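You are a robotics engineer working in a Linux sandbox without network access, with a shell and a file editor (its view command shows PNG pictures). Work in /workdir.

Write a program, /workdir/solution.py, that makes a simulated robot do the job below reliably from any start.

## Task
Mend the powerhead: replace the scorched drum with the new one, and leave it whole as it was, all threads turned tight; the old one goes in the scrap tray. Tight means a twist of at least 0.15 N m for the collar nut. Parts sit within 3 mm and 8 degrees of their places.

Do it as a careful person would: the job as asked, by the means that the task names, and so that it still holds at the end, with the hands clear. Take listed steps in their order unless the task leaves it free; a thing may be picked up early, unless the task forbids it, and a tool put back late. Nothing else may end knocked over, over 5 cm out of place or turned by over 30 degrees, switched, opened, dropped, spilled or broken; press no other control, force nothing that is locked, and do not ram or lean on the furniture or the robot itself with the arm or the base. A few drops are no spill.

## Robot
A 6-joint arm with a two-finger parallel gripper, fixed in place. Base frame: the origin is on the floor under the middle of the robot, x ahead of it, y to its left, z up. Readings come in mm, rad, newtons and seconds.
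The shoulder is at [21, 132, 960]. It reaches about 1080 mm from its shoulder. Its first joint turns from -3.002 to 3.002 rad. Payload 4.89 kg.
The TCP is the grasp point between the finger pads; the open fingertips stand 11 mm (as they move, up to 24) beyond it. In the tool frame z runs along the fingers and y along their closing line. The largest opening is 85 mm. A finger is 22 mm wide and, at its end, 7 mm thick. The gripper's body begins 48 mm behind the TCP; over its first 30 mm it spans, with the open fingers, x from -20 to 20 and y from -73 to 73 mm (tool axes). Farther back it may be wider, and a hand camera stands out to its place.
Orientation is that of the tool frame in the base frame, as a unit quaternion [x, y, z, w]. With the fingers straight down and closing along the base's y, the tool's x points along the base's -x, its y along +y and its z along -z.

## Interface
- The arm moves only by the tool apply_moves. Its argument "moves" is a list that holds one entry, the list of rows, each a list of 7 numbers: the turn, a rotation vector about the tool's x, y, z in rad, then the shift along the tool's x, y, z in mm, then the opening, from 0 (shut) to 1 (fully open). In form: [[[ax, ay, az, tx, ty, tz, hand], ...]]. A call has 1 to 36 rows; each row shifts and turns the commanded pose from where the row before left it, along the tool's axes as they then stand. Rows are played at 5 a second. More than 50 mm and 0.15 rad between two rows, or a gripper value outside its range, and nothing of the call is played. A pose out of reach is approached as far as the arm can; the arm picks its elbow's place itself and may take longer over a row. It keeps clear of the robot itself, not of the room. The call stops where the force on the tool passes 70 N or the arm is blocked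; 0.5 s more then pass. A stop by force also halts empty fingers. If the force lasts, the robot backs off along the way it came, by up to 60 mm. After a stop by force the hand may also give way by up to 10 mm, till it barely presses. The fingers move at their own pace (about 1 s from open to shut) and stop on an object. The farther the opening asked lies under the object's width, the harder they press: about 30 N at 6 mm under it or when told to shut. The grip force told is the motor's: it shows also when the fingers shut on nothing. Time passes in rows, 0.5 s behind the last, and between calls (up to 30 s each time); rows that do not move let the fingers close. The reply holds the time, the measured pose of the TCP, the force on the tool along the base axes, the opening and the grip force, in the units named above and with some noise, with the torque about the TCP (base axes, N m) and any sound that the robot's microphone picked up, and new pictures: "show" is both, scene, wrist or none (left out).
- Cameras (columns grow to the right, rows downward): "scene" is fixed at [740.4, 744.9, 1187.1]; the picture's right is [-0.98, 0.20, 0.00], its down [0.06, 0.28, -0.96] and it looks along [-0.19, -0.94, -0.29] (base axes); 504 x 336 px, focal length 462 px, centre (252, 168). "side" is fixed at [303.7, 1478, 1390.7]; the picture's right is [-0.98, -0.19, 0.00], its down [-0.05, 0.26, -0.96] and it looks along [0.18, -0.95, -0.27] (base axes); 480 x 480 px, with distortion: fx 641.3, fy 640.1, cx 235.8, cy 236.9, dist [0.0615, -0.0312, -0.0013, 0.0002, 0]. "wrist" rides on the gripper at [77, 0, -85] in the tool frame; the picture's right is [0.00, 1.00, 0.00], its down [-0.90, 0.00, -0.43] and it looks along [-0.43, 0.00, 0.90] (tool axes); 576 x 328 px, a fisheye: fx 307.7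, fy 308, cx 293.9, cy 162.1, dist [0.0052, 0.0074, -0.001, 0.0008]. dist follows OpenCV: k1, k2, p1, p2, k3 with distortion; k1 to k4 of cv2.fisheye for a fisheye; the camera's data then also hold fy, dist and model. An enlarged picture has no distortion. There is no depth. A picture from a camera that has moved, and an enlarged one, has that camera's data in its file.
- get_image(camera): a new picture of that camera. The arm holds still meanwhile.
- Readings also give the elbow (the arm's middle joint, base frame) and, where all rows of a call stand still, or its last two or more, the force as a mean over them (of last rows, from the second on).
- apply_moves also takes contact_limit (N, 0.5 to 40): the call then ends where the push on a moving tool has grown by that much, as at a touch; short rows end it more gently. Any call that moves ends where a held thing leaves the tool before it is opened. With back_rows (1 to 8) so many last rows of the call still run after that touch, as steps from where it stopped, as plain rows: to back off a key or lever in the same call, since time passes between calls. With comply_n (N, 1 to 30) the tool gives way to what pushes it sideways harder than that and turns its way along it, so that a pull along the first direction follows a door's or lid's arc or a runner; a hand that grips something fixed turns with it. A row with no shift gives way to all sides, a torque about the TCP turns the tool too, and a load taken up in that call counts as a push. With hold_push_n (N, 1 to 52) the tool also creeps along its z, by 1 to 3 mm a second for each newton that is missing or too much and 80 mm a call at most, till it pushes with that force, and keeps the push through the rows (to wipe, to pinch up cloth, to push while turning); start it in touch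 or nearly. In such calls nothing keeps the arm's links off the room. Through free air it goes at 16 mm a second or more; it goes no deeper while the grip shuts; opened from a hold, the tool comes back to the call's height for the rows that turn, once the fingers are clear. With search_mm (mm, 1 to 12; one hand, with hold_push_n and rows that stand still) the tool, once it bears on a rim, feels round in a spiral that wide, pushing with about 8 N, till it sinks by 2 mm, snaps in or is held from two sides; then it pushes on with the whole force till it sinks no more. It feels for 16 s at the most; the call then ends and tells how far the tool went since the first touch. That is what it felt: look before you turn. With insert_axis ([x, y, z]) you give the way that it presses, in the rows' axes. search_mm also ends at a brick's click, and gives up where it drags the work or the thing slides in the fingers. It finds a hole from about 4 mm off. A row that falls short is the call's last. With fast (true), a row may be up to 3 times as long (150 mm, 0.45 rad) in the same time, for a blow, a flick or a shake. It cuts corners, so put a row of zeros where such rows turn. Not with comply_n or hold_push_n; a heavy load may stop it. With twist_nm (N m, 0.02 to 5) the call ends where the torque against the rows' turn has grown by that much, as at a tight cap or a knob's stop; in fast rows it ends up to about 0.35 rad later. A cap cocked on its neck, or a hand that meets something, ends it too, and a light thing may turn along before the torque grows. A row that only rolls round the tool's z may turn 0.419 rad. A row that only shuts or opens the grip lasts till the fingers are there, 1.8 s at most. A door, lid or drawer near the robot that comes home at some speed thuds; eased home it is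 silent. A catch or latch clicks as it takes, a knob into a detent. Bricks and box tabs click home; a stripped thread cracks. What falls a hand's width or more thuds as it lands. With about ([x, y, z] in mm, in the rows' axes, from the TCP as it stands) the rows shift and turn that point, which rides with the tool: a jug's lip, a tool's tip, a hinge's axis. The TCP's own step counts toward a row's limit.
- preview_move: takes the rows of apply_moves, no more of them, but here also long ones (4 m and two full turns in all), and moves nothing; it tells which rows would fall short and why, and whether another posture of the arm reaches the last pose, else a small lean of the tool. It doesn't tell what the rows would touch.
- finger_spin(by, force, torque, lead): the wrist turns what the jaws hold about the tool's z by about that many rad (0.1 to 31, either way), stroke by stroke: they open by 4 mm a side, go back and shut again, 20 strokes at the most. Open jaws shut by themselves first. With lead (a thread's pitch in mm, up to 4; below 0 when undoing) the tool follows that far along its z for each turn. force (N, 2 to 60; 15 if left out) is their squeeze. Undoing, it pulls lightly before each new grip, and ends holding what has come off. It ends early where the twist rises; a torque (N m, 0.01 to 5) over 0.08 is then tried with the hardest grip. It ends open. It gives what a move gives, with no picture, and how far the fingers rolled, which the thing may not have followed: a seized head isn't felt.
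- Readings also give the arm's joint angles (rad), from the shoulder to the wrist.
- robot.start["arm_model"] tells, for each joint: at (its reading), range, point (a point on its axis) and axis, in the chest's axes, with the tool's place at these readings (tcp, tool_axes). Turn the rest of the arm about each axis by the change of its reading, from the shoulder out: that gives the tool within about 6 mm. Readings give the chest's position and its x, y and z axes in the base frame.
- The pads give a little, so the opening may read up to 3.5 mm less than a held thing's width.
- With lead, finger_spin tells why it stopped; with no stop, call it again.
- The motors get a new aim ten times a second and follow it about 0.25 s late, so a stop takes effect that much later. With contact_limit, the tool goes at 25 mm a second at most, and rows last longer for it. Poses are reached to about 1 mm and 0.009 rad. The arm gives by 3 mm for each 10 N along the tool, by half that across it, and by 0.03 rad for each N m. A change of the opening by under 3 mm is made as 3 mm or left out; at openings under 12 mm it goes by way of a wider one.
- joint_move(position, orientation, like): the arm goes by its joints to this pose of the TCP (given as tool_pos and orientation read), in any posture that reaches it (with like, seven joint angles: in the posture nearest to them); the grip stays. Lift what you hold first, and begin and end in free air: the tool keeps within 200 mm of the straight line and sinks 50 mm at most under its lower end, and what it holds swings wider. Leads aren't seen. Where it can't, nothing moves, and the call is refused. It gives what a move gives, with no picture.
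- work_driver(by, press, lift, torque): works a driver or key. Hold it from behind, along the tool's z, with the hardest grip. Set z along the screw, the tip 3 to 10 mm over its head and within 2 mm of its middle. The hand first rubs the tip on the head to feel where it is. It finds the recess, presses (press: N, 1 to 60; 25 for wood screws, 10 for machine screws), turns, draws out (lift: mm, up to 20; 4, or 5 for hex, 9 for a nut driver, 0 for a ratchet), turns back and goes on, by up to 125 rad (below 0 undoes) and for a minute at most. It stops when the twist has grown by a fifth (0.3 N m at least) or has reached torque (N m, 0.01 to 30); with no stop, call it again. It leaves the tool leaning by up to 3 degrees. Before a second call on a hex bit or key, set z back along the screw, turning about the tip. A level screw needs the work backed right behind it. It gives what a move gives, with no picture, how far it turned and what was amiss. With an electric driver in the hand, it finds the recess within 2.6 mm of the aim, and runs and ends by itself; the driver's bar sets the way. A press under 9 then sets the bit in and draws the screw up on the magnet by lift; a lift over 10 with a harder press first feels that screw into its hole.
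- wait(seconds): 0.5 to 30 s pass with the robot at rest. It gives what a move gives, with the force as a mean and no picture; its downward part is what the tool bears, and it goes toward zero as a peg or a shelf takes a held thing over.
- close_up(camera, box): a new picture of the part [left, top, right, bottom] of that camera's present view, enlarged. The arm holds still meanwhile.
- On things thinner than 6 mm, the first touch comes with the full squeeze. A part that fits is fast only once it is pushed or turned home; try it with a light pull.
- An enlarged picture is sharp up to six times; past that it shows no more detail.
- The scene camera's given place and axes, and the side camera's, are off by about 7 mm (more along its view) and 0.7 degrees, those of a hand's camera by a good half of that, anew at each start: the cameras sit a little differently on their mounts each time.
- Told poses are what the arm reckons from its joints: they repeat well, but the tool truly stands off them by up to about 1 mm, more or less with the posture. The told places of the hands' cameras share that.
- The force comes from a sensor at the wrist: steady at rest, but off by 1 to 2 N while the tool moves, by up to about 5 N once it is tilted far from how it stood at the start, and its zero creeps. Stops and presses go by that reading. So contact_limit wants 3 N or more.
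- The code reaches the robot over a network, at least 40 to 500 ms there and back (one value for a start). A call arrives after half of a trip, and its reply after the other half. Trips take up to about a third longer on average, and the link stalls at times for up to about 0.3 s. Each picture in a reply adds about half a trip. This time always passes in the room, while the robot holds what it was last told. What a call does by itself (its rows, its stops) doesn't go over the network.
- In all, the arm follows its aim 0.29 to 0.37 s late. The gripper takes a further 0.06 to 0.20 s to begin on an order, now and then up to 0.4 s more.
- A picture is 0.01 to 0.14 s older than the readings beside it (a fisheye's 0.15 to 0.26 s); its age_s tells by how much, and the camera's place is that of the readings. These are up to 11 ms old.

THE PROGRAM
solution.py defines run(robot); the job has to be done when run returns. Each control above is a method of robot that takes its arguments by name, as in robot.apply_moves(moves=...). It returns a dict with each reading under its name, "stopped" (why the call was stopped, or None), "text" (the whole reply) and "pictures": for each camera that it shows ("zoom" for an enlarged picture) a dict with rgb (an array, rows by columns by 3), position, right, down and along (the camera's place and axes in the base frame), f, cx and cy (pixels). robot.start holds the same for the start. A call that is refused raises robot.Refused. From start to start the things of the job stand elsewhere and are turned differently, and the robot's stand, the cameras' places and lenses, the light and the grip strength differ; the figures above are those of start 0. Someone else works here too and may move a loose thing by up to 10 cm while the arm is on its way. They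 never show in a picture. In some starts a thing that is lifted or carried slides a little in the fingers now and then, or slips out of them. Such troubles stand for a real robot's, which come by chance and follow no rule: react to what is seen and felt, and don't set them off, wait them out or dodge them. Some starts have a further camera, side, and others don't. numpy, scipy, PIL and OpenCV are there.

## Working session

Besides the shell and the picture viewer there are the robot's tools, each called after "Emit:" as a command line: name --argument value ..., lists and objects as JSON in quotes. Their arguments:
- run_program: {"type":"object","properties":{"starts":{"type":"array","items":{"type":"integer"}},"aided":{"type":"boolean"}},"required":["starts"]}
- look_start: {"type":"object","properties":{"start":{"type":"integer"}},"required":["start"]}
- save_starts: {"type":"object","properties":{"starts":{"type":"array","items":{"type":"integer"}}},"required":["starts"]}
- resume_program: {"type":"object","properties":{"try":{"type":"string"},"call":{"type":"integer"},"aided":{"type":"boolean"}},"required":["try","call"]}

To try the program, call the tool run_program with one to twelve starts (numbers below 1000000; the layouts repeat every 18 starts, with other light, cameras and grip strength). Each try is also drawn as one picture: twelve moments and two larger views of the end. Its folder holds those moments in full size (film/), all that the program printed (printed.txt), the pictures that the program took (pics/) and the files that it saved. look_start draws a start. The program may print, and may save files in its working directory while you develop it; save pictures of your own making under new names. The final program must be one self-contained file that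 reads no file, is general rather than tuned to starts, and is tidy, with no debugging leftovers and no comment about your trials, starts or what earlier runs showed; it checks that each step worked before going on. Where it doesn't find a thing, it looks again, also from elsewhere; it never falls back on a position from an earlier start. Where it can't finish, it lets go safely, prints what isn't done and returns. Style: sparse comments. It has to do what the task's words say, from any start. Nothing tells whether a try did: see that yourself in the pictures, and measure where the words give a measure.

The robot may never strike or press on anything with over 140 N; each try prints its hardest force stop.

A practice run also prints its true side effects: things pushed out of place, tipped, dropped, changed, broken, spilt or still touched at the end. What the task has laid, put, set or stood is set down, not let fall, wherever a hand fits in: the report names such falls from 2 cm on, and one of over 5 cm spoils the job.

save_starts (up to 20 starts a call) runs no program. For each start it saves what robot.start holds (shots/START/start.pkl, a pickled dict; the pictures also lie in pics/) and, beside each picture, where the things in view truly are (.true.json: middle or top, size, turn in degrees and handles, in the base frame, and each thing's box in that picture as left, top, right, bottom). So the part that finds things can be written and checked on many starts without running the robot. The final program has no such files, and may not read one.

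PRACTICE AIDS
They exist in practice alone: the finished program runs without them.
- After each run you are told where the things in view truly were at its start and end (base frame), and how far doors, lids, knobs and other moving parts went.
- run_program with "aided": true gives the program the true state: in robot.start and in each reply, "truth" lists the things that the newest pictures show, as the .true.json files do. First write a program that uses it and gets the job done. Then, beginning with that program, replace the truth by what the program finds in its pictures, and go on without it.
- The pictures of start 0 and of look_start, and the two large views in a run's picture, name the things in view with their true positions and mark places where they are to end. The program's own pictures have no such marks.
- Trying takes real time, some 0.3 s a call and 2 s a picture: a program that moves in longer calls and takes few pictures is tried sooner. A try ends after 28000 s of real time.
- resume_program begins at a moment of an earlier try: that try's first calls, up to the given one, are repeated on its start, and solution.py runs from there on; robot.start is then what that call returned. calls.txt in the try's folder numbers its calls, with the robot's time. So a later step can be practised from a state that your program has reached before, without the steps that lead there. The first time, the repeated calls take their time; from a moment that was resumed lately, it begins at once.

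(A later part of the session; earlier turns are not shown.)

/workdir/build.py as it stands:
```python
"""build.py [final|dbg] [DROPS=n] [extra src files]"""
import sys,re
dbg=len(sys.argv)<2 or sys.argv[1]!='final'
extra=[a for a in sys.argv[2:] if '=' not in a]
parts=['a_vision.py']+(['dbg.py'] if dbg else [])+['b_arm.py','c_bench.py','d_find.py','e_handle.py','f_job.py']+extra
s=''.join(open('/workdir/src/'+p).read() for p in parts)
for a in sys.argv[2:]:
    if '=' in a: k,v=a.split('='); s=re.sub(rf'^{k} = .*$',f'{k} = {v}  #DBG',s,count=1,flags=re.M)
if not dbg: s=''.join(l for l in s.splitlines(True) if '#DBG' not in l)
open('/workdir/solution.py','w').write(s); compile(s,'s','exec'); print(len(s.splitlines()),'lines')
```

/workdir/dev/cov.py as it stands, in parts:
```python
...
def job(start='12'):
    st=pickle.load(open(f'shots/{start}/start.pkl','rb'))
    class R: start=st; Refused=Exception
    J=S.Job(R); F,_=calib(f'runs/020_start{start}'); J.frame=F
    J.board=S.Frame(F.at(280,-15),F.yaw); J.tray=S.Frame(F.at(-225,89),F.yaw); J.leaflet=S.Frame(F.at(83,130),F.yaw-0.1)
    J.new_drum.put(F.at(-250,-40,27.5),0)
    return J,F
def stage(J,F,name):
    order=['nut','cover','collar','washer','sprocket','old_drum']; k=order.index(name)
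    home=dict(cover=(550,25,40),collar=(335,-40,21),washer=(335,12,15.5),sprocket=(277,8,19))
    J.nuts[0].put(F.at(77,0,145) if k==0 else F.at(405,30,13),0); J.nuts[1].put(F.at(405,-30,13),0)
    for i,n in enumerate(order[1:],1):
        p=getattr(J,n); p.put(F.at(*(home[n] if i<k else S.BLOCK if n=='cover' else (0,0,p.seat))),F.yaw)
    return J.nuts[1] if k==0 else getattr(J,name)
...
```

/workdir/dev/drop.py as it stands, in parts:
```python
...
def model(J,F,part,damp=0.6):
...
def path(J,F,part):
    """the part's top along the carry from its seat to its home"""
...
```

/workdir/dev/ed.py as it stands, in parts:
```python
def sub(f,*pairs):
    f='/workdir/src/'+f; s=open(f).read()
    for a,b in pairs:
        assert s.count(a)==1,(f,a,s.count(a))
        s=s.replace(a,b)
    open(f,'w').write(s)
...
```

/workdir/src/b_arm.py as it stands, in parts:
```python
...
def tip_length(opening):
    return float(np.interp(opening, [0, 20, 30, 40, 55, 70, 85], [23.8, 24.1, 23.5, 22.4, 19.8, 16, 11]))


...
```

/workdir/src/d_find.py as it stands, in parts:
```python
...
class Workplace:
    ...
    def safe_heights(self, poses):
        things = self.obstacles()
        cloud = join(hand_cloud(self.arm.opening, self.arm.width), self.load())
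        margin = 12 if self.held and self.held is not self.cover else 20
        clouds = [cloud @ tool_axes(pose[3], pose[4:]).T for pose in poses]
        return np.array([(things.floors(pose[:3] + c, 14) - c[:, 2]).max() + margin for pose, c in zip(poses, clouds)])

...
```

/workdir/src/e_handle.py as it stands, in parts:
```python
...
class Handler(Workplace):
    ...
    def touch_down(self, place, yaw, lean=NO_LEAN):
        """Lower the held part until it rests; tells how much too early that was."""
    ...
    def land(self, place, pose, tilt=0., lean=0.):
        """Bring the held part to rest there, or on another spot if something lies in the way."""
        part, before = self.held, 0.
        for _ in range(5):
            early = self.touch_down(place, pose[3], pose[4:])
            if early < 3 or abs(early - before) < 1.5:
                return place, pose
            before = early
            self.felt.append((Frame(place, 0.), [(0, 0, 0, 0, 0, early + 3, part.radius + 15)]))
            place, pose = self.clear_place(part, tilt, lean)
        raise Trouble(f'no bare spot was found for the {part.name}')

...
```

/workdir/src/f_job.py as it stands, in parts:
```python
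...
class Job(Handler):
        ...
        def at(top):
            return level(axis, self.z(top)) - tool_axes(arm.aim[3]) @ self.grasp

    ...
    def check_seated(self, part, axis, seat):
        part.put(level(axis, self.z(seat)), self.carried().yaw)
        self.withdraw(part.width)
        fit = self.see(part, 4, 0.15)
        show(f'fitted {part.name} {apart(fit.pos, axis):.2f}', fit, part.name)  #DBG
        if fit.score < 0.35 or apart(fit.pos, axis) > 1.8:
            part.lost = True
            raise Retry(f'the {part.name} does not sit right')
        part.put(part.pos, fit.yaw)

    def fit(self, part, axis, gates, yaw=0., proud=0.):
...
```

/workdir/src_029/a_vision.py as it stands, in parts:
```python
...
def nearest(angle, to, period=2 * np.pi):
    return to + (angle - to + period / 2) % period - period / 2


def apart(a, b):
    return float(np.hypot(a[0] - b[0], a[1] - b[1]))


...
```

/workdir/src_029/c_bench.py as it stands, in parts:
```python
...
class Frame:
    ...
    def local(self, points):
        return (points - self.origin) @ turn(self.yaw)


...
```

View /workdir/runs/032_start58/film/07_229s.png

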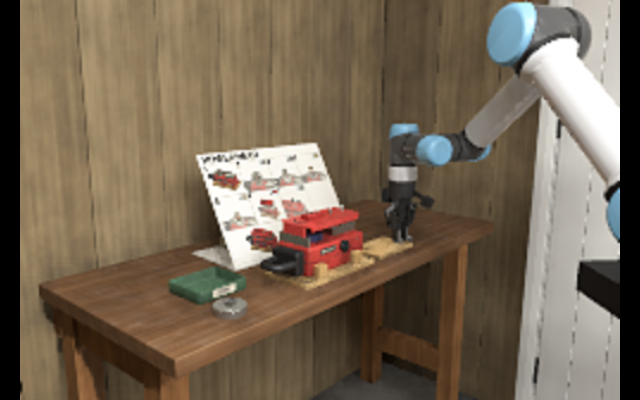

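```bash
cd /workdir && cat dev/cov.py | head -40; nproc
cat > dev/route2.py <<'E'
import sys; sys.path.insert(0,'/workdir/dev')
from drop import *
from scipy.ndimage import maximum_filter1d
from collections import Counter
def path2(J,F,part,via,home):
    a=J.arm; J.held=part; J.frame.yaw=S.nearest(F.yaw,np.pi*1.25); a.opening=0.; a.width=J.grasp_width=part.width
    J.grasp=np.array([-14,0,S.tip_length(part.width)-part.depth]); J.grasp_axes=np.diag([1.,-1,-1]); yaw=J.frame.yaw
    P=lambda u,v,z: np.array([*F.at(u+14,v,z+J.grasp[2]),yaw,0,0,0])
    pts=[P(13.8,0,189)]+[P(*v,0) for v in via]+[P(*home,60)]
    way=np.vstack([np.linspace(p,q,int(S.apart(p,q)/25)+2)[:-1] for p,q in zip(pts,pts[1:])]+[pts[-1]])
    need=maximum_filter1d(J.safe_heights(way),3); need[[0,-1]]=np.maximum(need,way[:,2])[[0,-1]]
    way[:,2]=np.minimum(np.maximum.accumulate(need),np.maximum.accumulate(need[::-1])[::-1]); J.held=None
    return np.array([F.local(p[:3])-[14,0,J.grasp[2]] for p in way])
def fall2(m,F,part,pos,vel,rng):
    d=mujoco.MjData(m); d.qpos[:3]=pos/1e3; d.qpos[3:]=np.roll(S.Rot.from_rotvec(rng.normal(0,1,3)*[.03,.08,.03]+[0,.08,0]).as_quat(),1)
    d.qvel[:3]=vel/1e3; d.qvel[3:]=rng.normal(0,.5,3)
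    for k in range(40):
        mujoco.mj_step(m,d,100)
        if d.qpos[2]<-0.1: return None
        if k>2 and np.abs(d.qvel).max()<0.01: break
    ax=S.Rot.from_quat(np.roll(d.qpos[3:],-1)).as_matrix()
    return d.qpos[:3]*1e3+ax@part.shape.middle,ax
def one(a):
    via,home,n=a
    J,F=job(); part=stage(J,F,'cover'); P=path2(J,F,part,via,home); m=model(J,F,part,0.6); rng=np.random.default_rng(1)
    s=np.r_[0,np.cumsum(np.linalg.norm(np.diff(P,axis=0),axis=1))]; C=Counter(); bad=[]
    for k in range(n):
        t=rng.uniform(0,s[-1]); p,q=(np.array([np.interp(x,s,c) for c in P.T]) for x in (t,t+1)); way=1 if t<250 else rng.choice([-1,1])
        r=fall2(m,F,part,p,(q-p)*125*way,rng)
        tilt=0 if r is None else np.degrees(np.arccos(r[1][2,2]))
        w='OFF' if r is None else 'over' if tilt>62 else 'steep' if tilt>45 else 'leaf' if r[0][1]>95 and r[0][0]<330 else 'ok'
        C[w]+=1
        if w in('OFF','over'): bad.append(int(t))
    return f'{via} {home} len {s[-1]:.0f} {dict(sorted(C.items()))} {np.histogram(bad,np.arange(0,400,40))[0]}\n   z {P[:,2].round().astype(int).tolist()}'
if __name__=='__main__':
    with Pool(2) as p:
        for r in p.imap(one,[(via,home,int(sys.argv[1])) for via,home in eval(sys.argv[2])]): print(r,flush=True)
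E
python3 build.py dbg; timeout 550 python3 dev/route2.py 300 "[([],(555,25)),([(40,15),(300,25)],(555,25)),([(40,25),(300,30)],(555,25)),([(40,35),(300,35)],(555,25))]"
```

```text
import sys,time; sys.path.insert(0,'/workdir/dev')
from ds import *
from multiprocessing import Pool
def job(start='12'):
    st=pickle.load(open(f'shots/{start}/start.pkl','rb'))
    class R: start=st; Refused=Exception
    J=S.Job(R); F,_=calib(f'runs/020_start{start}'); J.frame=F
    J.board=S.Frame(F.at(280,-15),F.yaw); J.tray=S.Frame(F.at(-225,89),F.yaw); J.leaflet=S.Frame(F.at(83,130),F.yaw-0.1)
    J.new_drum.put(F.at(-250,-40,27.5),0)
    return J,F
def stage(J,F,name):
    order=['nut','cover','collar','washer','sprocket','old_drum']; k=order.index(name)
    home=dict(cover=(550,25,40),collar=(335,-40,21),washer=(335,12,15.5),sprocket=(277,8,19))
    J.nuts[0].put(F.at(77,0,145) if k==0 else F.at(405,30,13),0); J.nuts[1].put(F.at(405,-30,13),0)
    for i,n in enumerate(order[1:],1):
        p=getattr(J,n); p.put(F.at(*(home[n] if i<k else S.BLOCK if n=='cover' else (0,0,p.seat))),F.yaw)
    return J.nuts[1] if k==0 else getattr(J,name)
def rest(J,F,part,rng,us,vs):
    th=J.obstacles(part)
    while True:
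        kind=rng.choice(['up','down','side'],p=[.5,.25,.25] if part.height>9.5 else [.55,.4,.05])
        ax=S.turn(rng.uniform(0,7))@S.Rot.from_rotvec([dict(up=0,down=np.pi,side=np.pi/2)[kind],0,0]).as_matrix()@S.turn(rng.uniform(0,7))
        if part.reversible and ax[2,2]<0: ax=ax*[1,-1,-1]
        p=F.at(rng.uniform(*us),rng.uniform(*vs)); p[2]=th.floors(p[None])[0]
        c=part.shape.turned(ax); mid=p-[0,0,c[:,2].min()]
        if th.gaps(mid+c+[0,0,.3]).min()>0 and th.support(p,3)==p[2] and th.floors((mid+part.shape.inside@ax.T)).max()<=p[2]:
            part.pos,part.axes=mid-ax@part.shape.middle,ax; return kind,F.local(mid)
def one(a):
    name,seed=a; J,F=job(); part=stage(J,F,name); rng=np.random.default_rng(seed)
    kind,l=rest(J,F,part,rng,(-260,60) if name=='old_drum' else (60 if name=='nut' else 0,260),(-60,70)); t=time.time()
    g=J.best_grip(part,[])
    return name,kind,l,g and (round(np.degrees(g.slant)),round(np.degrees(np.arccos(-g.axes[2,2]))),round(g.cost,1)),time.time()-t
if __name__=='__main__':
    with Pool(2) as p: R=p.map(one,[(n,s) for n in sys.argv[2:] for s in range(int(sys.argv[1]))],1)
    for n in sys.argv[2:]:
        r=[x for x in R if x[0]==n]; print(n,sum(x[3] is not None for x in r),'/',len(r),'t max',round(max(x[4] for x in r)),'fail:',[(str(x[1]),*x[2].round().astype(int).tolist()) for x in r if x[3] is None])
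2
1784 lines
[] (555, 25) len 623 {'OFF': 3, 'ok': 246, 'over': 19, 'steep': 32} [ 5  4 13  0  0  0  0  0  0]
   z [204, 204, 204, 204, 204, 204, 204, 204, 194, 143, 78, 78, 78, 73, 73, 73, 73, 73, 73, 73, 63, 60, 60]
[(40, 15), (300, 25)] (555, 25) len 641 {'ok': 244, 'over': 34, 'steep': 22} [ 8 14  7  0  0  5  0  0  0]
   z [204, 204, 204, 204, 204, 204, 204, 204, 204, 204, 181, 78, 78, 78, 73, 73, 73, 73, 73, 73, 73, 73, 60, 60, 60]
[(40, 25), (300, 30)] (555, 25) len 643 {'ok': 236, 'over': 40, 'steep': 24} [11 13  8  1  1  6  0  0  0]
   z [204, 204, 204, 204, 204, 204, 204, 204, 204, 194, 181, 78, 78, 78, 73, 73, 73, 73, 73, 73, 73, 73, 60, 60, 60]
[(40, 35), (300, 35)] (555, 25) len 650 {'ok': 233, 'over': 50, 'steep': 17} [12  9 10 13  1  4  1  0  0]
   z [204, 204, 204, 204, 204, 204, 204, 204, 204, 194, 181, 78, 78, 78, 73, 73, 73, 73, 73, 73, 73, 73, 60, 60, 60]
```

```bash
cd /workdir && awk '/===== fit the cover/,/===== tighten the inner/' runs/032_start64/log.txt | cut -c1-200 | head -70; grep -h "fitted clutch cover" runs/0*_start*/log.txt | awk '{print $4}' | sort -n | tr '\n' ' '
```

```text
===== fit the cover
  [570] travel<spot n=19  p=[536.8  26.2  90.3] d=[ 0.1  0.1 -0.3] yaw=225 f=[-0.32 -0.39 -0.15] tz=-0.03 w=46.0  
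spot clutch cover #57: [523.1  26.7  40. ] yaw=-135.1 s=0.88 T[556.   26.9  19.8] y-135 t0 z[720.0, 760.0]
  [572] grip<take n=2  p=[537.1  26.4  69.4] d=[ 0.   0.3 -0.4] yaw=225 f=[-0.1  0.3  0.4] tz=-0.05 w=37.6  
  [574] grip<take n=5 [5.0] p=[537.   26.2  52.7] d=[ 0.1  0.5 -0.2] yaw=225 f=[-0.1  0.1  0.2] tz=-0.03 w=37.6  
  [575] settle<grip n=1  p=[537.1  26.5  51.9] d=[ 0.   0.2 -0.2] yaw=225 f=[-0.3  0.2  0.2] tz=-0.02 w=38.0  
  [577] fingers<shut_on n=2  p=[537.1  26.6  52.1] d=[ 0.   0.1 -0.4] yaw=225 f=[-0.33  0.18  0.44] tz=-0.07 w=26.0  
hold [-14.    -0.11  12.05] 26.0
gripped clutch cover #58: [522.8  26.3  40. ] yaw=-135.1 s=0.62 T[556.   26.9  19.8] y-135 t0 z[720.0, 760.0]
hold [-14.3    0.24  12.05] 26.0
  [579] lift_out<pick n=1 [12.0] p=[537.1  26.5  56.2] d=[0.  0.2 0.5] yaw=225 f=[-0.3 -0.1 -2.1] tz=-0.04 w=26.0  
  [585] travel<bring_over n=28  p=[ 28.9   1.8 210.5] d=[-0.8 -1.6 -0.4] yaw=225 f=[-0.54 -0.09 -1.84] tz=-0.05 w=26.0  
inhand clutch cover 0.56 #59: [ 14.    1.5 198.4] yaw=-135.1 s=0.62 T[ 47.7   1.5 177.8] y-135 t0 z[878.0, 919.0]
  [587] lower_onto<step n=3 [6.0] p=[ 28.6   1.7 198.6] d=[-0.5 -1.5 -0.5] yaw=225 f=[-0.5  0.1 -2. ] tz=-0.02 w=26.0  
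  [588] settle<lower_onto n=1  p=[ 28.4   0.2 197.8] d=[-0.3  0.   0.3] yaw=224 f=[ 0.3 -0.2 -2.3] tz=-0.02 w=26.0  
  [590] lower_onto<step n=22 [6.0] p=[ 27.1  -0.1 194.7] d=[  1.    0.3 -40.4] yaw=224 f=[ 2.1  0.1 -2.2] tz=0.04 w=26.0 stopped in row 5: the force on the tool changed  
lowered clutch cover short 36.6 xy [-1.  -0.2 36.6] [ 2.1  0.1 -2.2]
  [591] lower_onto<step n=2  p=[ 28.1  -0.2 197.5] d=[-1.   0.1 -0.8] yaw=224 f=[ 0.1  0.1 -2.2] tz=-0.06 w=26.0  
  [592] lower_onto<step n=1 [6.0] p=[ 29.2  -0.1 198.9] d=[-1.1  0.3 -0.8] yaw=224 f=[-0.2 -0.1 -2.3] tz=-0.05 w=26.0  
  [594] settle<lower_onto n=1  p=[ 27.8   0.1 198.3] d=[ 0.3  0.1 -0.2] yaw=224 f=[-0.5 -0.1 -2.5] tz=-0.03 w=26.0  
  [598] lower_onto<step n=22 [6.0] p=[ 27.5   0.3 169.1] d=[  0.6  -0.1 -14.8] yaw=224 f=[ 0.5  0.5 -2.7] tz=0.0 w=26.0 stopped in row 17: the force on the tool changed 
lowered clutch cover short 11.1 xy [-0.7  0.1 11.1] [ 0.5  0.5 -2.7]
  [616] lower_onto<step n=2 [9.0, 2.5] p=[ 26.3   0.8 157.4] d=[ 1.2 -0.5 11.7] yaw=224 f=[0.54 0.7  5.03] tz=-0.05 w=26.0  {'the tool went since the first touch': [1.4, 0.7, -0.8]}
  [617] lower_onto<step n=2 [6.0] p=[ 25.8   1.4 157.3] d=[ 2.3 -1.4 -3. ] yaw=224 f=[-0.6  0.4  1. ] tz=-0.09 w=26.0 stopped in row 2: the force on the tool changed  
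lowered clutch cover short -1.0 xy [-2.1  1.4 -1. ] [-0.6  0.4  1. ]
  [620] fingers<withdraw n=2  p=[ 25.5   1.4 157.3] d=[0.3 0.  0. ] yaw=224 f=[-0.23 -0.04 -0.48] tz=-0.05 w=38.4  
  [621] withdraw<check_seated n=3  p=[ 24.1   1.4 184.3] d=[1.2 0.1 1. ] yaw=224 f=[-0.43 -0.13 -0.26] tz=-0.06 w=38.4  
fitted clutch cover 2.05 #60: [ 12.3   1.4 146. ] yaw=-136.1 s=0.88 T[ 45.6   0.8 125.8] y-136 t0 z[826.0, 866.0]
RETRY clutch cover the clutch cover does not sit right [ 24.1   1.4 184.3]
  [626] travel<views_of n=16  p=[-19.4  49.6 255.5] d=[0.4 0.  0.5] yaw=135 f=[-0.19 -0.21 -0.39] tz=-0.04 w=84.8  
  [629] travel<views_of n=7  p=[ 46.1 -30.4 255.5] d=[-0.1  0.   0.5] yaw=135 f=[-0.4   0.05 -0.38] tz=-0.04 w=84.8  
  [631] travel<views_of n=7  p=[111.5  49.3 255.7] d=[-0.5  0.3  0.3] yaw=134 f=[ 0.01 -0.34  0.13] tz=-0.04 w=84.8  
inspect clutch cover 63 at [ 46.   -0.4 126. ] s=0.75 c=0.92 [ 45.6  -0.2 127.4] tilt 2 T[ 45.6   0.8 125.8] y-136 t0 z[826.0, 866.0]
rescue clutch cover slant 0 w 26 cost -9 [ 27.2  -1.2 159.1] [223.74  -1.86  -1.49   0.  ]
  [640] travel<rescue n=16  p=[ 26.8  -3.3 203.9] d=[0.2 0.2 0.1] yaw=224 f=[ 0.02 -0.25  0.  ] tz=-0.03 w=33.2  
  [644] rescue<take n=11 [5.0] p=[ 26.7  -1.5 162.6] d=[ 0.5  0.1 -0.5] yaw=224 f=[-0.3 -0.2  0.3] tz=-0.03 w=33.2  
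  [645] settle<rescue n=1  p=[ 28.   -1.5 161.6] d=[-0.8  0.1  0.5] yaw=224 f=[-0.5  0.2  0. ] tz=-0.05 w=33.2  
  [646] settle<rescue n=1  p=[ 27.8  -1.5 161.8] d=[-0.6  0.1  0.3] yaw=224 f=[-0.1  0.3 -0.2] tz=-0.05 w=33.2  
  [647] settle<rescue n=1  p=[ 26.4  -1.6 161.6] d=[0.8 0.2 0.5] yaw=224 f=[ 0.   0.4 -0.4] tz=-0.04 w=33.2  
  [648] settle<rescue n=1  p=[ 27.1  -0.9 162.7] d=[ 0.1 -0.5 -0.6] yaw=224 f=[-0.3  0.1 -0.4] tz=-0.04 w=33.2  
  [650] rescue<take n=3 [4.0] p=[ 26.9  -0.9 159.6] d=[ 0.3 -0.3 -0.5] yaw=224 f=[-0.3 -0.1  0.1] tz=-0.03 w=33.2  
  [651] rescue<take n=3 [3.0] p=[ 27.1  -0.8 158.4] d=[ 0.1 -0.4 -0.8] yaw=224 f=[0.2 0.  0.2] tz=-0.04 w=33.2  
  [653] fingers<shut_on n=2  p=[ 27.2  -0.7 157.9] d=[ 0.  -0.5 -0.3] yaw=224 f=[ 0.26 -0.39  0.13] tz=0.0 w=26.4  
hold [-13.95   0.44  10.52] 26.4
  [656] lift_out<rescue n=9 [12.0] p=[ 26.9  -0.3 200.4] d=[ 0.3 -0.9 -0.2] yaw=224 f=[-0.2  0.3 -2.6] tz=-0.06 w=26.4  
turn up 0 0
  [662] travel<touch_down n=26  p=[401.7 141.3  71.3] d=[ 0.  -0.9 -0.7] yaw=225 f=[ 0.21 -0.42 -2.04] tz=-0.02 w=26.4  
  [664] touch_down<land n=10 [4.0] p=[401.8 141.5  52.8] d=[-0.1 -1.1 -7.2] yaw=225 f=[ 0.4 -0.2 -1.5] tz=-0.06 w=26.0 stopped in row 10: the force on the tool changed 
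set down clutch cover off by 2.2
  [666] fingers<withdraw n=2  p=[401.9 141.5  52.8] d=[-0.1  0.   0. ] yaw=225 f=[ 0.21 -0.12 -0.36] tz=-0.04 w=38.4  
  [668] withdraw<let_go n=3  p=[401.7 141.3  81. ] d=[ 0.   0.1 -0.2] yaw=225 f=[-0.2   0.12 -0.22] tz=-0.04 w=38.4  
  [669] travel<spot n=3  p=[402.2 140.6  90.5] d=[-0.3  0.5 -0.5] yaw=225 f=[-0.09  0.04 -0.21] tz=-0.05 w=46.4  
spot clutch cover #64: [387.2 141.4  40. ] yaw=-135.1 s=0.88 T[420.5 141.6  19.8] y-135 t0 z[720.0, 760.0]
  [671] grip<take n=2  p=[400.7 140.9  69.1] d=[ 0.5  0.5 -0.1] yaw=225 f=[-0.3 -0.5  0.2] tz=-0.01 w=38.4  
  [673] grip<take n=5 [5.0] p=[401.  141.3  52.8] d=[ 0.2  0.1 -0.3] yaw=225 f=[ 0.  -0.2  0.4] tz=-0.04 w=38.4  
  [674] settle<grip n=1  p=[401.1 141.   51.8] d=[ 0.1  0.4 -0.1] yaw=225 f=[-0.2  0.   0.2] tz=-0.05 w=38.4  
  [676] fingers<shut_on n=2  p=[401.1 141.   51.9] d=[ 0.1  0.4 -0.2] yaw=225 f=[-0.11 -0.15  0.55] tz=-0.07 w=26.0  
hold [-13.91  -0.46  11.8 ] 26.0
gripped clutch cover #65: [386.6 140.9  40. ] yaw=-135.0 s=0.63 T[419.8 140.9  19.8] y-135 t0 z[720.0, 760.0]
hold [-14.57   0.03  11.79] 26.0
  [678] lift_out<pick n=1 [12.0] p=[401.2 141.2  56.1] d=[0.  0.2 0.6] yaw=225 f=[-0.3  0.1 -2.5] tz=-0.05 w=26.0  
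  [684] travel<bring_over n=26  p=[ 28.3   0.  210.3] d=[ 0.1  0.  -0.5] yaw=225 f=[-0.15 -0.25 -2.15] tz=-0.03 w=26.0  
inhand clutch cover 0.18 #66: [ 14.   -0.1 198.4] yaw=-135.2 s=0.63 T[ 47.7   0.1 177.8] y-135 t0 z[878.0, 919.0]
  [686] lower_onto<step n=3 [6.0] p=[ 28.4   0.1 198.4] d=[ 0.  -0.1 -0.6] yaw=225 f=[ 0.1  0.3 -1.8] tz=-0.02 w=26.0  
  [687] settle<lower_onto n=1  p=[ 28.1   0.5 197.6] d=[ 0.3 -0.5  0.2] yaw=224 f=[ 0.1 -0.2 -1.2] tz=-0.04 w=26.0  
  [688] settle<lower_onto n=1  p=[ 28.    0.4 198.1] d=[ 0.4 -0.4 -0.3] yaw=225 f=[ 0.   0.2 -1.7] tz=-0.04 w=26.0  
  [689] settle<lower_onto n=1  p=[ 28.9  -0.4 197.5] d=[-0.5  0.4  0.3] yaw=225 f=[-0.1  0.3 -1.9] tz=-0.05 w=26.0  
  [690] settle<lower_onto n=1  p=[ 28.1   0.4 197.9] d=[ 0.3 -0.4 -0.1] yaw=225 f=[ 0.4 -0.1 -1.8] tz=-0.04 w=26.0  
  [696] lower_onto<step n=22 [6.0] p=[ 27.5   0.1 158. ] d=[ 0.9 -0.1 -4. ] yaw=225 f=[-0.3 -0.1 -1.6] tz=-0.02 w=26.0 stopped in row 22: the force on the tool changed 
lowered clutch cover short 0.1 xy [-0.8  0.   0.1] [-0.3 -0.1 -1.6]
#49: #49: #49: #49: #51: #52: 0.06 0.09 0.10 0.10 0.13 0.14 0.21 0.23 0.23 0.24 0.25 0.25 0.26 0.31 0.36 0.36 0.36 0.37 0.43 0.45 0.49 0.50 0.52 0.53 0.56 0.56 0.63 0.66 0.69 0.78 0.79 0.80 0.80 0.83 2.05 
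```

```bash
cd /workdir && cat dev/ed.py && python3 - <<'E'
import sys; sys.path.insert(0,'dev')
from ed import *
sub('e_handle.py',("""        part, before = self.held, 0.
        for _ in range(5):
            early = self.touch_down(place, pose[3], pose[4:])
            if early < 3 or abs(early - before) < 1.5:
                return place, pose
""","""        part, before = self.held, 0.
        sag = 18 if part is self.cover else 3
        for _ in range(5):
            early = self.touch_down(place, pose[3], pose[4:])
            if early < before + sag and (early < sag or early > before - sag):
                return place, pose
"""))
sub('e_handle.py',("if early < before + sag and (early < sag or early > before - sag):","if early < sag or abs(early - before) < sag:"))
sub('f_job.py',("apart(fit.pos, axis) > 1.8","apart(fit.pos, axis) > 2.5"))
E
python3 build.py dbg
```

```text
def sub(f,*pairs):
    f='/workdir/src/'+f; s=open(f).read()
    for a,b in pairs:
        assert s.count(a)==1,(f,a,s.count(a))
        s=s.replace(a,b)
    open(f,'w').write(s)
def cut(f,a,b,new):
    f='/workdir/src/'+f; s=open(f).read(); i=s.index(a); j=s.index(b,i) if b else len(s)
    open(f,'w').write(s[:i]+new+s[j:])
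1785 lines
```

Emit:
run_program --starts '[66,67,68,69,70,71,72,73,74,75,76,77]' --aided true

```text
start 66: the program ran to its end; ended at 808 s after 366 calls; force stops 0; side effects: none; picture: runs/033_start66/film.png
truly, at the start (base frame, mm): new drum middle [758.0, -89.0, 734.0], turned -118.0 degrees; clutch cover middle [586.0, -312.0, 846.0], turned -135.0 degrees; collar nut middle [564.0, -334.0, 859.0], turned -135.0 degrees; collar nut middle [530.0, -367.0, 859.0], turned -135.0 degrees; scorched drum middle [619.0, -279.0, 821.0], turned -135.0 degrees; scrap tray top [842.0, -184.0, 724.0], turned -135.0 degrees
truly, at the end (base frame, mm): new drum middle [619.0, -279.0, 821.0], turned -134.0 degrees; clutch cover middle [587.0, -312.0, 846.0], turned -135.0 degrees; collar nut middle [564.0, -334.0, 859.0], turned -51.0 degrees; collar nut middle [530.0, -367.0, 859.0], turned -56.0 degrees; scorched drum middle [841.0, -183.0, 738.0], turned -135.0 degrees; scrap tray top [842.0, -184.0, 724.0], turned -135.0 degrees; scrap tray middle [842.0, -184.0, 734.0], turned -135.0 degrees
Done: the new drum is fitted, both nuts are tight, and the scorched drum is in the tray.

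start 67: the program ran to its end; ended at 790 s after 376 calls; force stops 0; side effects: none; picture: runs/033_start67/film.png
truly, at the start (base frame, mm): new drum middle [786.0, -270.0, 734.0], turned -129.0 degrees; rim sprocket middle [654.0, -456.0, 829.0], turned -135.0 degrees; clutch cover middle [622.0, -488.0, 846.0], turned -135.0 degrees; collar nut middle [600.0, -510.0, 859.0], turned -135.0 degrees; collar nut middle [566.0, -544.0, 859.0], turned -135.0 degrees; scorched drum middle [654.0, -456.0, 821.0], turned -135.0 degrees; scrap tray top [877.0, -360.0, 724.0], turned -135.0 degrees
truly, at the end (base frame, mm): new drum middle [654.0, -456.0, 821.0], turned -135.0 degrees; rim sprocket middle [654.0, -456.0, 829.0], turned -135.0 degrees; clutch cover middle [622.0, -488.0, 846.0], turned -135.0 degrees; collar nut middle [600.0, -510.0, 859.0], turned -57.0 degrees; collar nut middle [566.0, -544.0, 859.0], turned -63.0 degrees; scorched drum middle [877.0, -360.0, 738.0], turned -136.0 degrees; scrap tray top [877.0, -360.0, 724.0], turned -135.0 degrees; scrap tray middle [877.0, -360.0, 734.0], turned -135.0 degrees; clutch leaflet middle [864.0, -649.0, 853.0], turned -136.0 degrees
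Done: the new drum is fitted, both nuts are tight, and the scorched drum is in the tray.

start 68: the program ran to its end; ended at 944 s after 401 calls; force stops 0; side effects: none; picture: runs/033_start68/film.png
truly, at the start (base frame, mm): new drum middle [823.0, -89.0, 734.0], turned -39.0 degrees; clutch cover middle [622.0, -347.0, 846.0], turned -135.0 degrees; collar nut middle [600.0, -369.0, 859.0], turned -135.0 degrees; collar nut middle [566.0, -403.0, 859.0], turned -135.0 degrees; scorched drum middle [654.0, -314.0, 821.0], turned -135.0 degrees; scrap tray top [877.0, -219.0, 724.0], turned -135.0 degrees
truly, at the end (base frame, mm): new drum middle [654.0, -314.0, 821.0], turned -15.0 degrees; clutch cover middle [622.0, -348.0, 846.0], turned -135.0 degrees; collar nut middle [600.0, -369.0, 859.0], turned 13.0 degrees; collar nut middle [566.0, -403.0, 859.0], turned -116.0 degrees; scorched drum middle [877.0, -218.0, 738.0], turned -135.0 degrees; scrap tray top [877.0, -219.0, 724.0], turned -135.0 degrees; scrap tray middle [877.0, -219.0, 734.0], turned -135.0 degrees
Done: the new drum is fitted, both nuts are tight, and the scorched drum is in the tray.

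start 69: the program ran to its end; ended at 627 s after 263 calls; force stops 0; side effects: none; picture: runs/033_start69/film.png
truly, at the start (base frame, mm): new drum middle [828.0, -92.0, 734.0], turned 173.0 degrees; clutch cover middle [622.0, -347.0, 846.0], turned -135.0 degrees; collar nut middle [600.0, -369.0, 859.0], turned -135.0 degrees; collar nut middle [566.0, -403.0, 859.0], turned -135.0 degrees; scorched drum middle [654.0, -314.0, 821.0], turned -135.0 degrees; scrap tray top [877.0, -219.0, 724.0], turned -135.0 degrees
truly, at the end (base frame, mm): new drum middle [828.0, -92.0, 734.0], turned 173.0 degrees; rim sprocket middle [642.0, -355.0, 821.0], turned -179.0 degrees; cup washer middle [391.0, -627.0, 723.0], turned -135.0 degrees; clutch cover middle [278.0, -723.0, 740.0], turned -135.0 degrees; retaining collar middle [427.0, -561.0, 735.0], turned -32.0 degrees; collar nut middle [388.0, -524.0, 736.0], turned 164.0 degrees; collar nut middle [348.0, -581.0, 726.0], turned 164.0 degrees; scorched drum middle [654.0, -314.0, 821.0], turned -135.0 degrees; scrap tray top [877.0, -219.0, 724.0], turned -135.0 degrees; clutch leaflet middle [737.0, -532.0, 853.0], turned -128.0 degrees; clutch parts board middle [446.0, -502.0, 729.0], turned -135.0 degrees; scrap tray middle [877.0, -219.0, 734.0], turned -135.0 degrees
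Stopped: the rim sprocket lies where the fingers cannot get at it. Not done: take off the rim sprocket; put the scorched drum in the tray; fit the new drum; fit the rim sprocket; fit the cup washer; push on the retaining collar; fit the cover; tighten the inner collar nut; tighten the outer collar nut; check the scrap tray

start 70: the program ran to its end; ended at 903 s after 388 calls; force stops 0; side effects: none; picture: runs/033_start70/film.png
truly, at the start (base frame, mm): new drum middle [810.0, -125.0, 734.0], turned -148.0 degrees; clutch cover middle [622.0, -418.0, 846.0], turned -135.0 degrees; collar nut middle [600.0, -440.0, 859.0], turned -135.0 degrees; collar nut middle [566.0, -474.0, 859.0], turned -135.0 degrees; scorched drum middle [654.0, -385.0, 821.0], turned -135.0 degrees; scrap tray top [877.0, -290.0, 724.0], turned -135.0 degrees
truly, at the end (base frame, mm): new drum middle [654.0, -385.0, 821.0], turned -135.0 degrees; clutch cover middle [622.0, -419.0, 846.0], turned -135.0 degrees; collar nut middle [600.0, -440.0, 859.0], turned -52.0 degrees; collar nut middle [566.0, -474.0, 859.0], turned -59.0 degrees; scorched drum middle [877.0, -289.0, 738.0], turned -135.0 degrees; scrap tray top [877.0, -290.0, 724.0], turned -135.0 degrees; scrap tray middle [877.0, -290.0, 734.0], turned -135.0 degrees
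Done: the new drum is fitted, both nuts are tight, and the scorched drum is in the tray.

start 71: the program ran to its end; ended at 922 s after 395 calls; force stops 0; side effects: none; picture: runs/033_start71/film.png
truly, at the start (base frame, mm): new drum middle [613.0, -212.0, 734.0], turned 175.0 degrees; rim sprocket middle [513.0, -385.0, 829.0], turned -135.0 degrees; clutch cover middle [480.0, -418.0, 846.0], turned -135.0 degrees; collar nut middle [458.0, -440.0, 859.0], turned -135.0 degrees; collar nut middle [424.0, -474.0, 859.0], turned -135.0 degrees; scorched drum middle [513.0, -385.0, 821.0], turned -135.0 degrees; scrap tray top [736.0, -290.0, 724.0], turned -135.0 degrees
truly, at the end (base frame, mm): new drum middle [513.0, -385.0, 821.0], turned 164.0 degrees; rim sprocket middle [513.0, -385.0, 829.0], turned -135.0 degrees; clutch cover middle [480.0, -418.0, 846.0], turned -135.0 degrees; collar nut middle [458.0, -440.0, 859.0], turned -4.0 degrees; collar nut middle [424.0, -474.0, 859.0], turned -71.0 degrees; scorched drum middle [735.0, -289.0, 738.0], turned -135.0 degrees; scrap tray top [736.0, -290.0, 724.0], turned -135.0 degrees; scrap tray middle [736.0, -290.0, 734.0], turned -135.0 degrees
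Done: the new drum is fitted, both nuts are tight, and the scorched drum is in the tray.

start 72: the program ran to its end; ended at 934 s after 409 calls; force stops 0; side effects: none; picture: runs/033_start72/film.png
truly, at the start (base frame, mm): new drum middle [746.0, -3.0, 734.0], turned 161.0 degrees; clutch cover middle [586.0, -241.0, 846.0], turned -135.0 degrees; collar nut middle [564.0, -263.0, 859.0], turned -135.0 degrees; collar nut middle [530.0, -297.0, 859.0], turned -135.0 degrees; scorched drum middle [619.0, -208.0, 821.0], turned -135.0 degrees; scrap tray top [842.0, -113.0, 724.0], turned -135.0 degrees; clutch leaflet middle [731.0, -444.0, 853.0], turned -129.0 degrees; clutch parts board middle [410.0, -396.0, 729.0], turned -135.0 degrees
truly, at the end (base frame, mm): new drum middle [619.0, -209.0, 821.0], turned 165.0 degrees; clutch cover middle [587.0, -242.0, 846.0], turned -135.0 degrees; collar nut middle [564.0, -263.0, 859.0], turned -42.0 degrees; collar nut middle [530.0, -297.0, 859.0], turned -51.0 degrees; scorched drum middle [841.0, -112.0, 738.0], turned -135.0 degrees; scrap tray top [842.0, -113.0, 724.0], turned -135.0 degrees; scrap tray middle [842.0, -113.0, 734.0], turned -135.0 degrees
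Done: the new drum is fitted, both nuts are tight, and the scorched drum is in the tray.

start 73: the program ran to its end; ended at 863 s after 368 calls; force stops 0; side effects: none; picture: runs/033_start73/film.png
truly, at the start (base frame, mm): new drum middle [741.0, -234.0, 734.0], turned 43.0 degrees; clutch cover middle [586.0, -453.0, 846.0], turned -135.0 degrees; collar nut middle [564.0, -475.0, 859.0], turned -135.0 degrees; collar nut middle [531.0, -509.0, 859.0], turned -135.0 degrees; scorched drum middle [619.0, -420.0, 821.0], turned -135.0 degrees; scrap tray top [842.0, -325.0, 724.0], turned -135.0 degrees; scrap tray middle [842.0, -325.0, 734.0], turned -135.0 degrees
truly, at the end (base frame, mm): new drum middle [618.0, -420.0, 821.0], turned 47.0 degrees; clutch cover middle [586.0, -454.0, 846.0], turned -135.0 degrees; collar nut middle [564.0, -475.0, 859.0], turned 63.0 degrees; collar nut middle [531.0, -509.0, 859.0], turned -65.0 degrees; scorched drum middle [842.0, -325.0, 738.0], turned -135.0 degrees; scrap tray top [842.0, -325.0, 724.0], turned -135.0 degrees; scrap tray middle [842.0, -325.0, 734.0], turned -135.0 degrees; clutch leaflet middle [834.0, -604.0, 853.0], turned -136.0 degrees
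Done: the new drum is fitted, both nuts are tight, and the scorched drum is in the tray.

start 74: the program ran to its end; ended at 774 s after 361 calls; force stops 0; side effects: none; picture: runs/033_start74/film.png
truly, at the start (base frame, mm): new drum middle [843.0, -69.0, 734.0], turned 47.0 degrees; clutch cover middle [657.0, -312.0, 846.0], turned -135.0 degrees; collar nut middle [635.0, -334.0, 859.0], turned -135.0 degrees; collar nut middle [601.0, -367.0, 859.0], turned -135.0 degrees; scorched drum middle [690.0, -279.0, 821.0], turned -135.0 degrees; scrap tray top [912.0, -183.0, 724.0], turned -135.0 degrees
truly, at the end (base frame, mm): new drum middle [690.0, -279.0, 821.0], turned 46.0 degrees; clutch cover middle [658.0, -312.0, 846.0], turned -135.0 degrees; collar nut middle [635.0, -334.0, 859.0], turned -46.0 degrees; collar nut middle [601.0, -367.0, 859.0], turned -49.0 degrees; scorched drum middle [911.0, -183.0, 738.0], turned -135.0 degrees; scrap tray top [912.0, -183.0, 724.0], turned -135.0 degrees; scrap tray middle [912.0, -183.0, 734.0], turned -135.0 degrees
Done: the new drum is fitted, both nuts are tight, and the scorched drum is in the tray.

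start 75: the program ran to its end; ended at 782 s after 359 calls; force stops 0; side effects: none; picture: runs/033_start75/film.png
truly, at the start (base frame, mm): new drum middle [699.0, -153.0, 734.0], turned 22.0 degrees; rim sprocket middle [619.0, -350.0, 829.0], turned -135.0 degrees; clutch cover middle [586.0, -383.0, 846.0], turned -135.0 degrees; collar nut middle [564.0, -404.0, 859.0], turned -135.0 degrees; collar nut middle [530.0, -438.0, 859.0], turned -135.0 degrees; scorched drum middle [619.0, -350.0, 821.0], turned -135.0 degrees; scrap tray top [834.0, -217.0, 724.0], turned -52.0 degrees
truly, at the end (base frame, mm): new drum middle [619.0, -350.0, 821.0], turned 45.0 degrees; rim sprocket middle [619.0, -350.0, 829.0], turned -135.0 degrees; clutch cover middle [586.0, -382.0, 846.0], turned -135.0 degrees; collar nut middle [564.0, -404.0, 859.0], turned -54.0 degrees; collar nut middle [530.0, -438.0, 859.0], turned -63.0 degrees; scorched drum middle [834.0, -216.0, 738.0], turned -135.0 degrees; scrap tray top [834.0, -217.0, 724.0], turned -52.0 degrees; scrap tray middle [834.0, -217.0, 734.0], turned -52.0 degrees; clutch leaflet middle [723.0, -516.0, 853.0], turned -134.0 degrees
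Done: the new drum is fitted, both nuts are tight, and the scorched drum is in the tray.

start 76: the program ran to its end; ended at 747 s after 365 calls; force stops 0; side effects: none; picture: runs/033_start76/film.png
truly, at the start (base frame, mm): new drum middle [890.0, -171.0, 734.0], turned -103.0 degrees; clutch cover middle [692.0, -418.0, 846.0], turned -135.0 degrees; collar nut middle [671.0, -440.0, 859.0], turned -135.0 degrees; collar nut middle [637.0, -474.0, 859.0], turned -135.0 degrees; scorched drum middle [725.0, -385.0, 821.0], turned -135.0 degrees; scrap tray top [948.0, -290.0, 724.0], turned -135.0 degrees
truly, at the end (base frame, mm): new drum middle [725.0, -385.0, 821.0], turned -75.0 degrees; clutch cover middle [692.0, -418.0, 846.0], turned -135.0 degrees; collar nut middle [671.0, -440.0, 859.0], turned -50.0 degrees; collar nut middle [637.0, -474.0, 859.0], turned -54.0 degrees; scorched drum middle [938.0, -286.0, 738.0], turned -134.0 degrees; scrap tray top [948.0, -290.0, 724.0], turned -135.0 degrees; scrap tray middle [948.0, -290.0, 734.0], turned -135.0 degrees
Done: the new drum is fitted, both nuts are tight, and the scorched drum is in the tray.

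start 77: the program ran to its end; ended at 809 s after 351 calls; force stops 0; side effects: none; picture: runs/033_start77/film.png
truly, at the start (base frame, mm): new drum middle [793.0, -188.0, 734.0], turned 53.0 degrees; clutch cover middle [551.0, -488.0, 846.0], turned -135.0 degrees; collar nut middle [529.0, -510.0, 859.0], turned -135.0 degrees; collar nut middle [495.0, -544.0, 859.0], turned -135.0 degrees; scorched drum middle [584.0, -456.0, 821.0], turned -135.0 degrees; scrap tray top [806.0, -360.0, 724.0], turned -135.0 degrees
truly, at the end (base frame, mm): new drum middle [584.0, -456.0, 821.0], turned 44.0 degrees; clutch cover middle [551.0, -489.0, 846.0], turned -135.0 degrees; collar nut middle [529.0, -510.0, 859.0], turned -65.0 degrees; collar nut middle [495.0, -544.0, 859.0], turned -69.0 degrees; scorched drum middle [806.0, -360.0, 738.0], turned -135.0 degrees; scrap tray top [806.0, -360.0, 724.0], turned -135.0 degrees; scrap tray middle [806.0, -360.0, 734.0], turned -135.0 degrees; clutch leaflet middle [807.0, -619.0, 853.0], turned -133.0 degrees
Done: the new drum is fitted, both nuts are tight, and the scorched drum is in the tray.
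```

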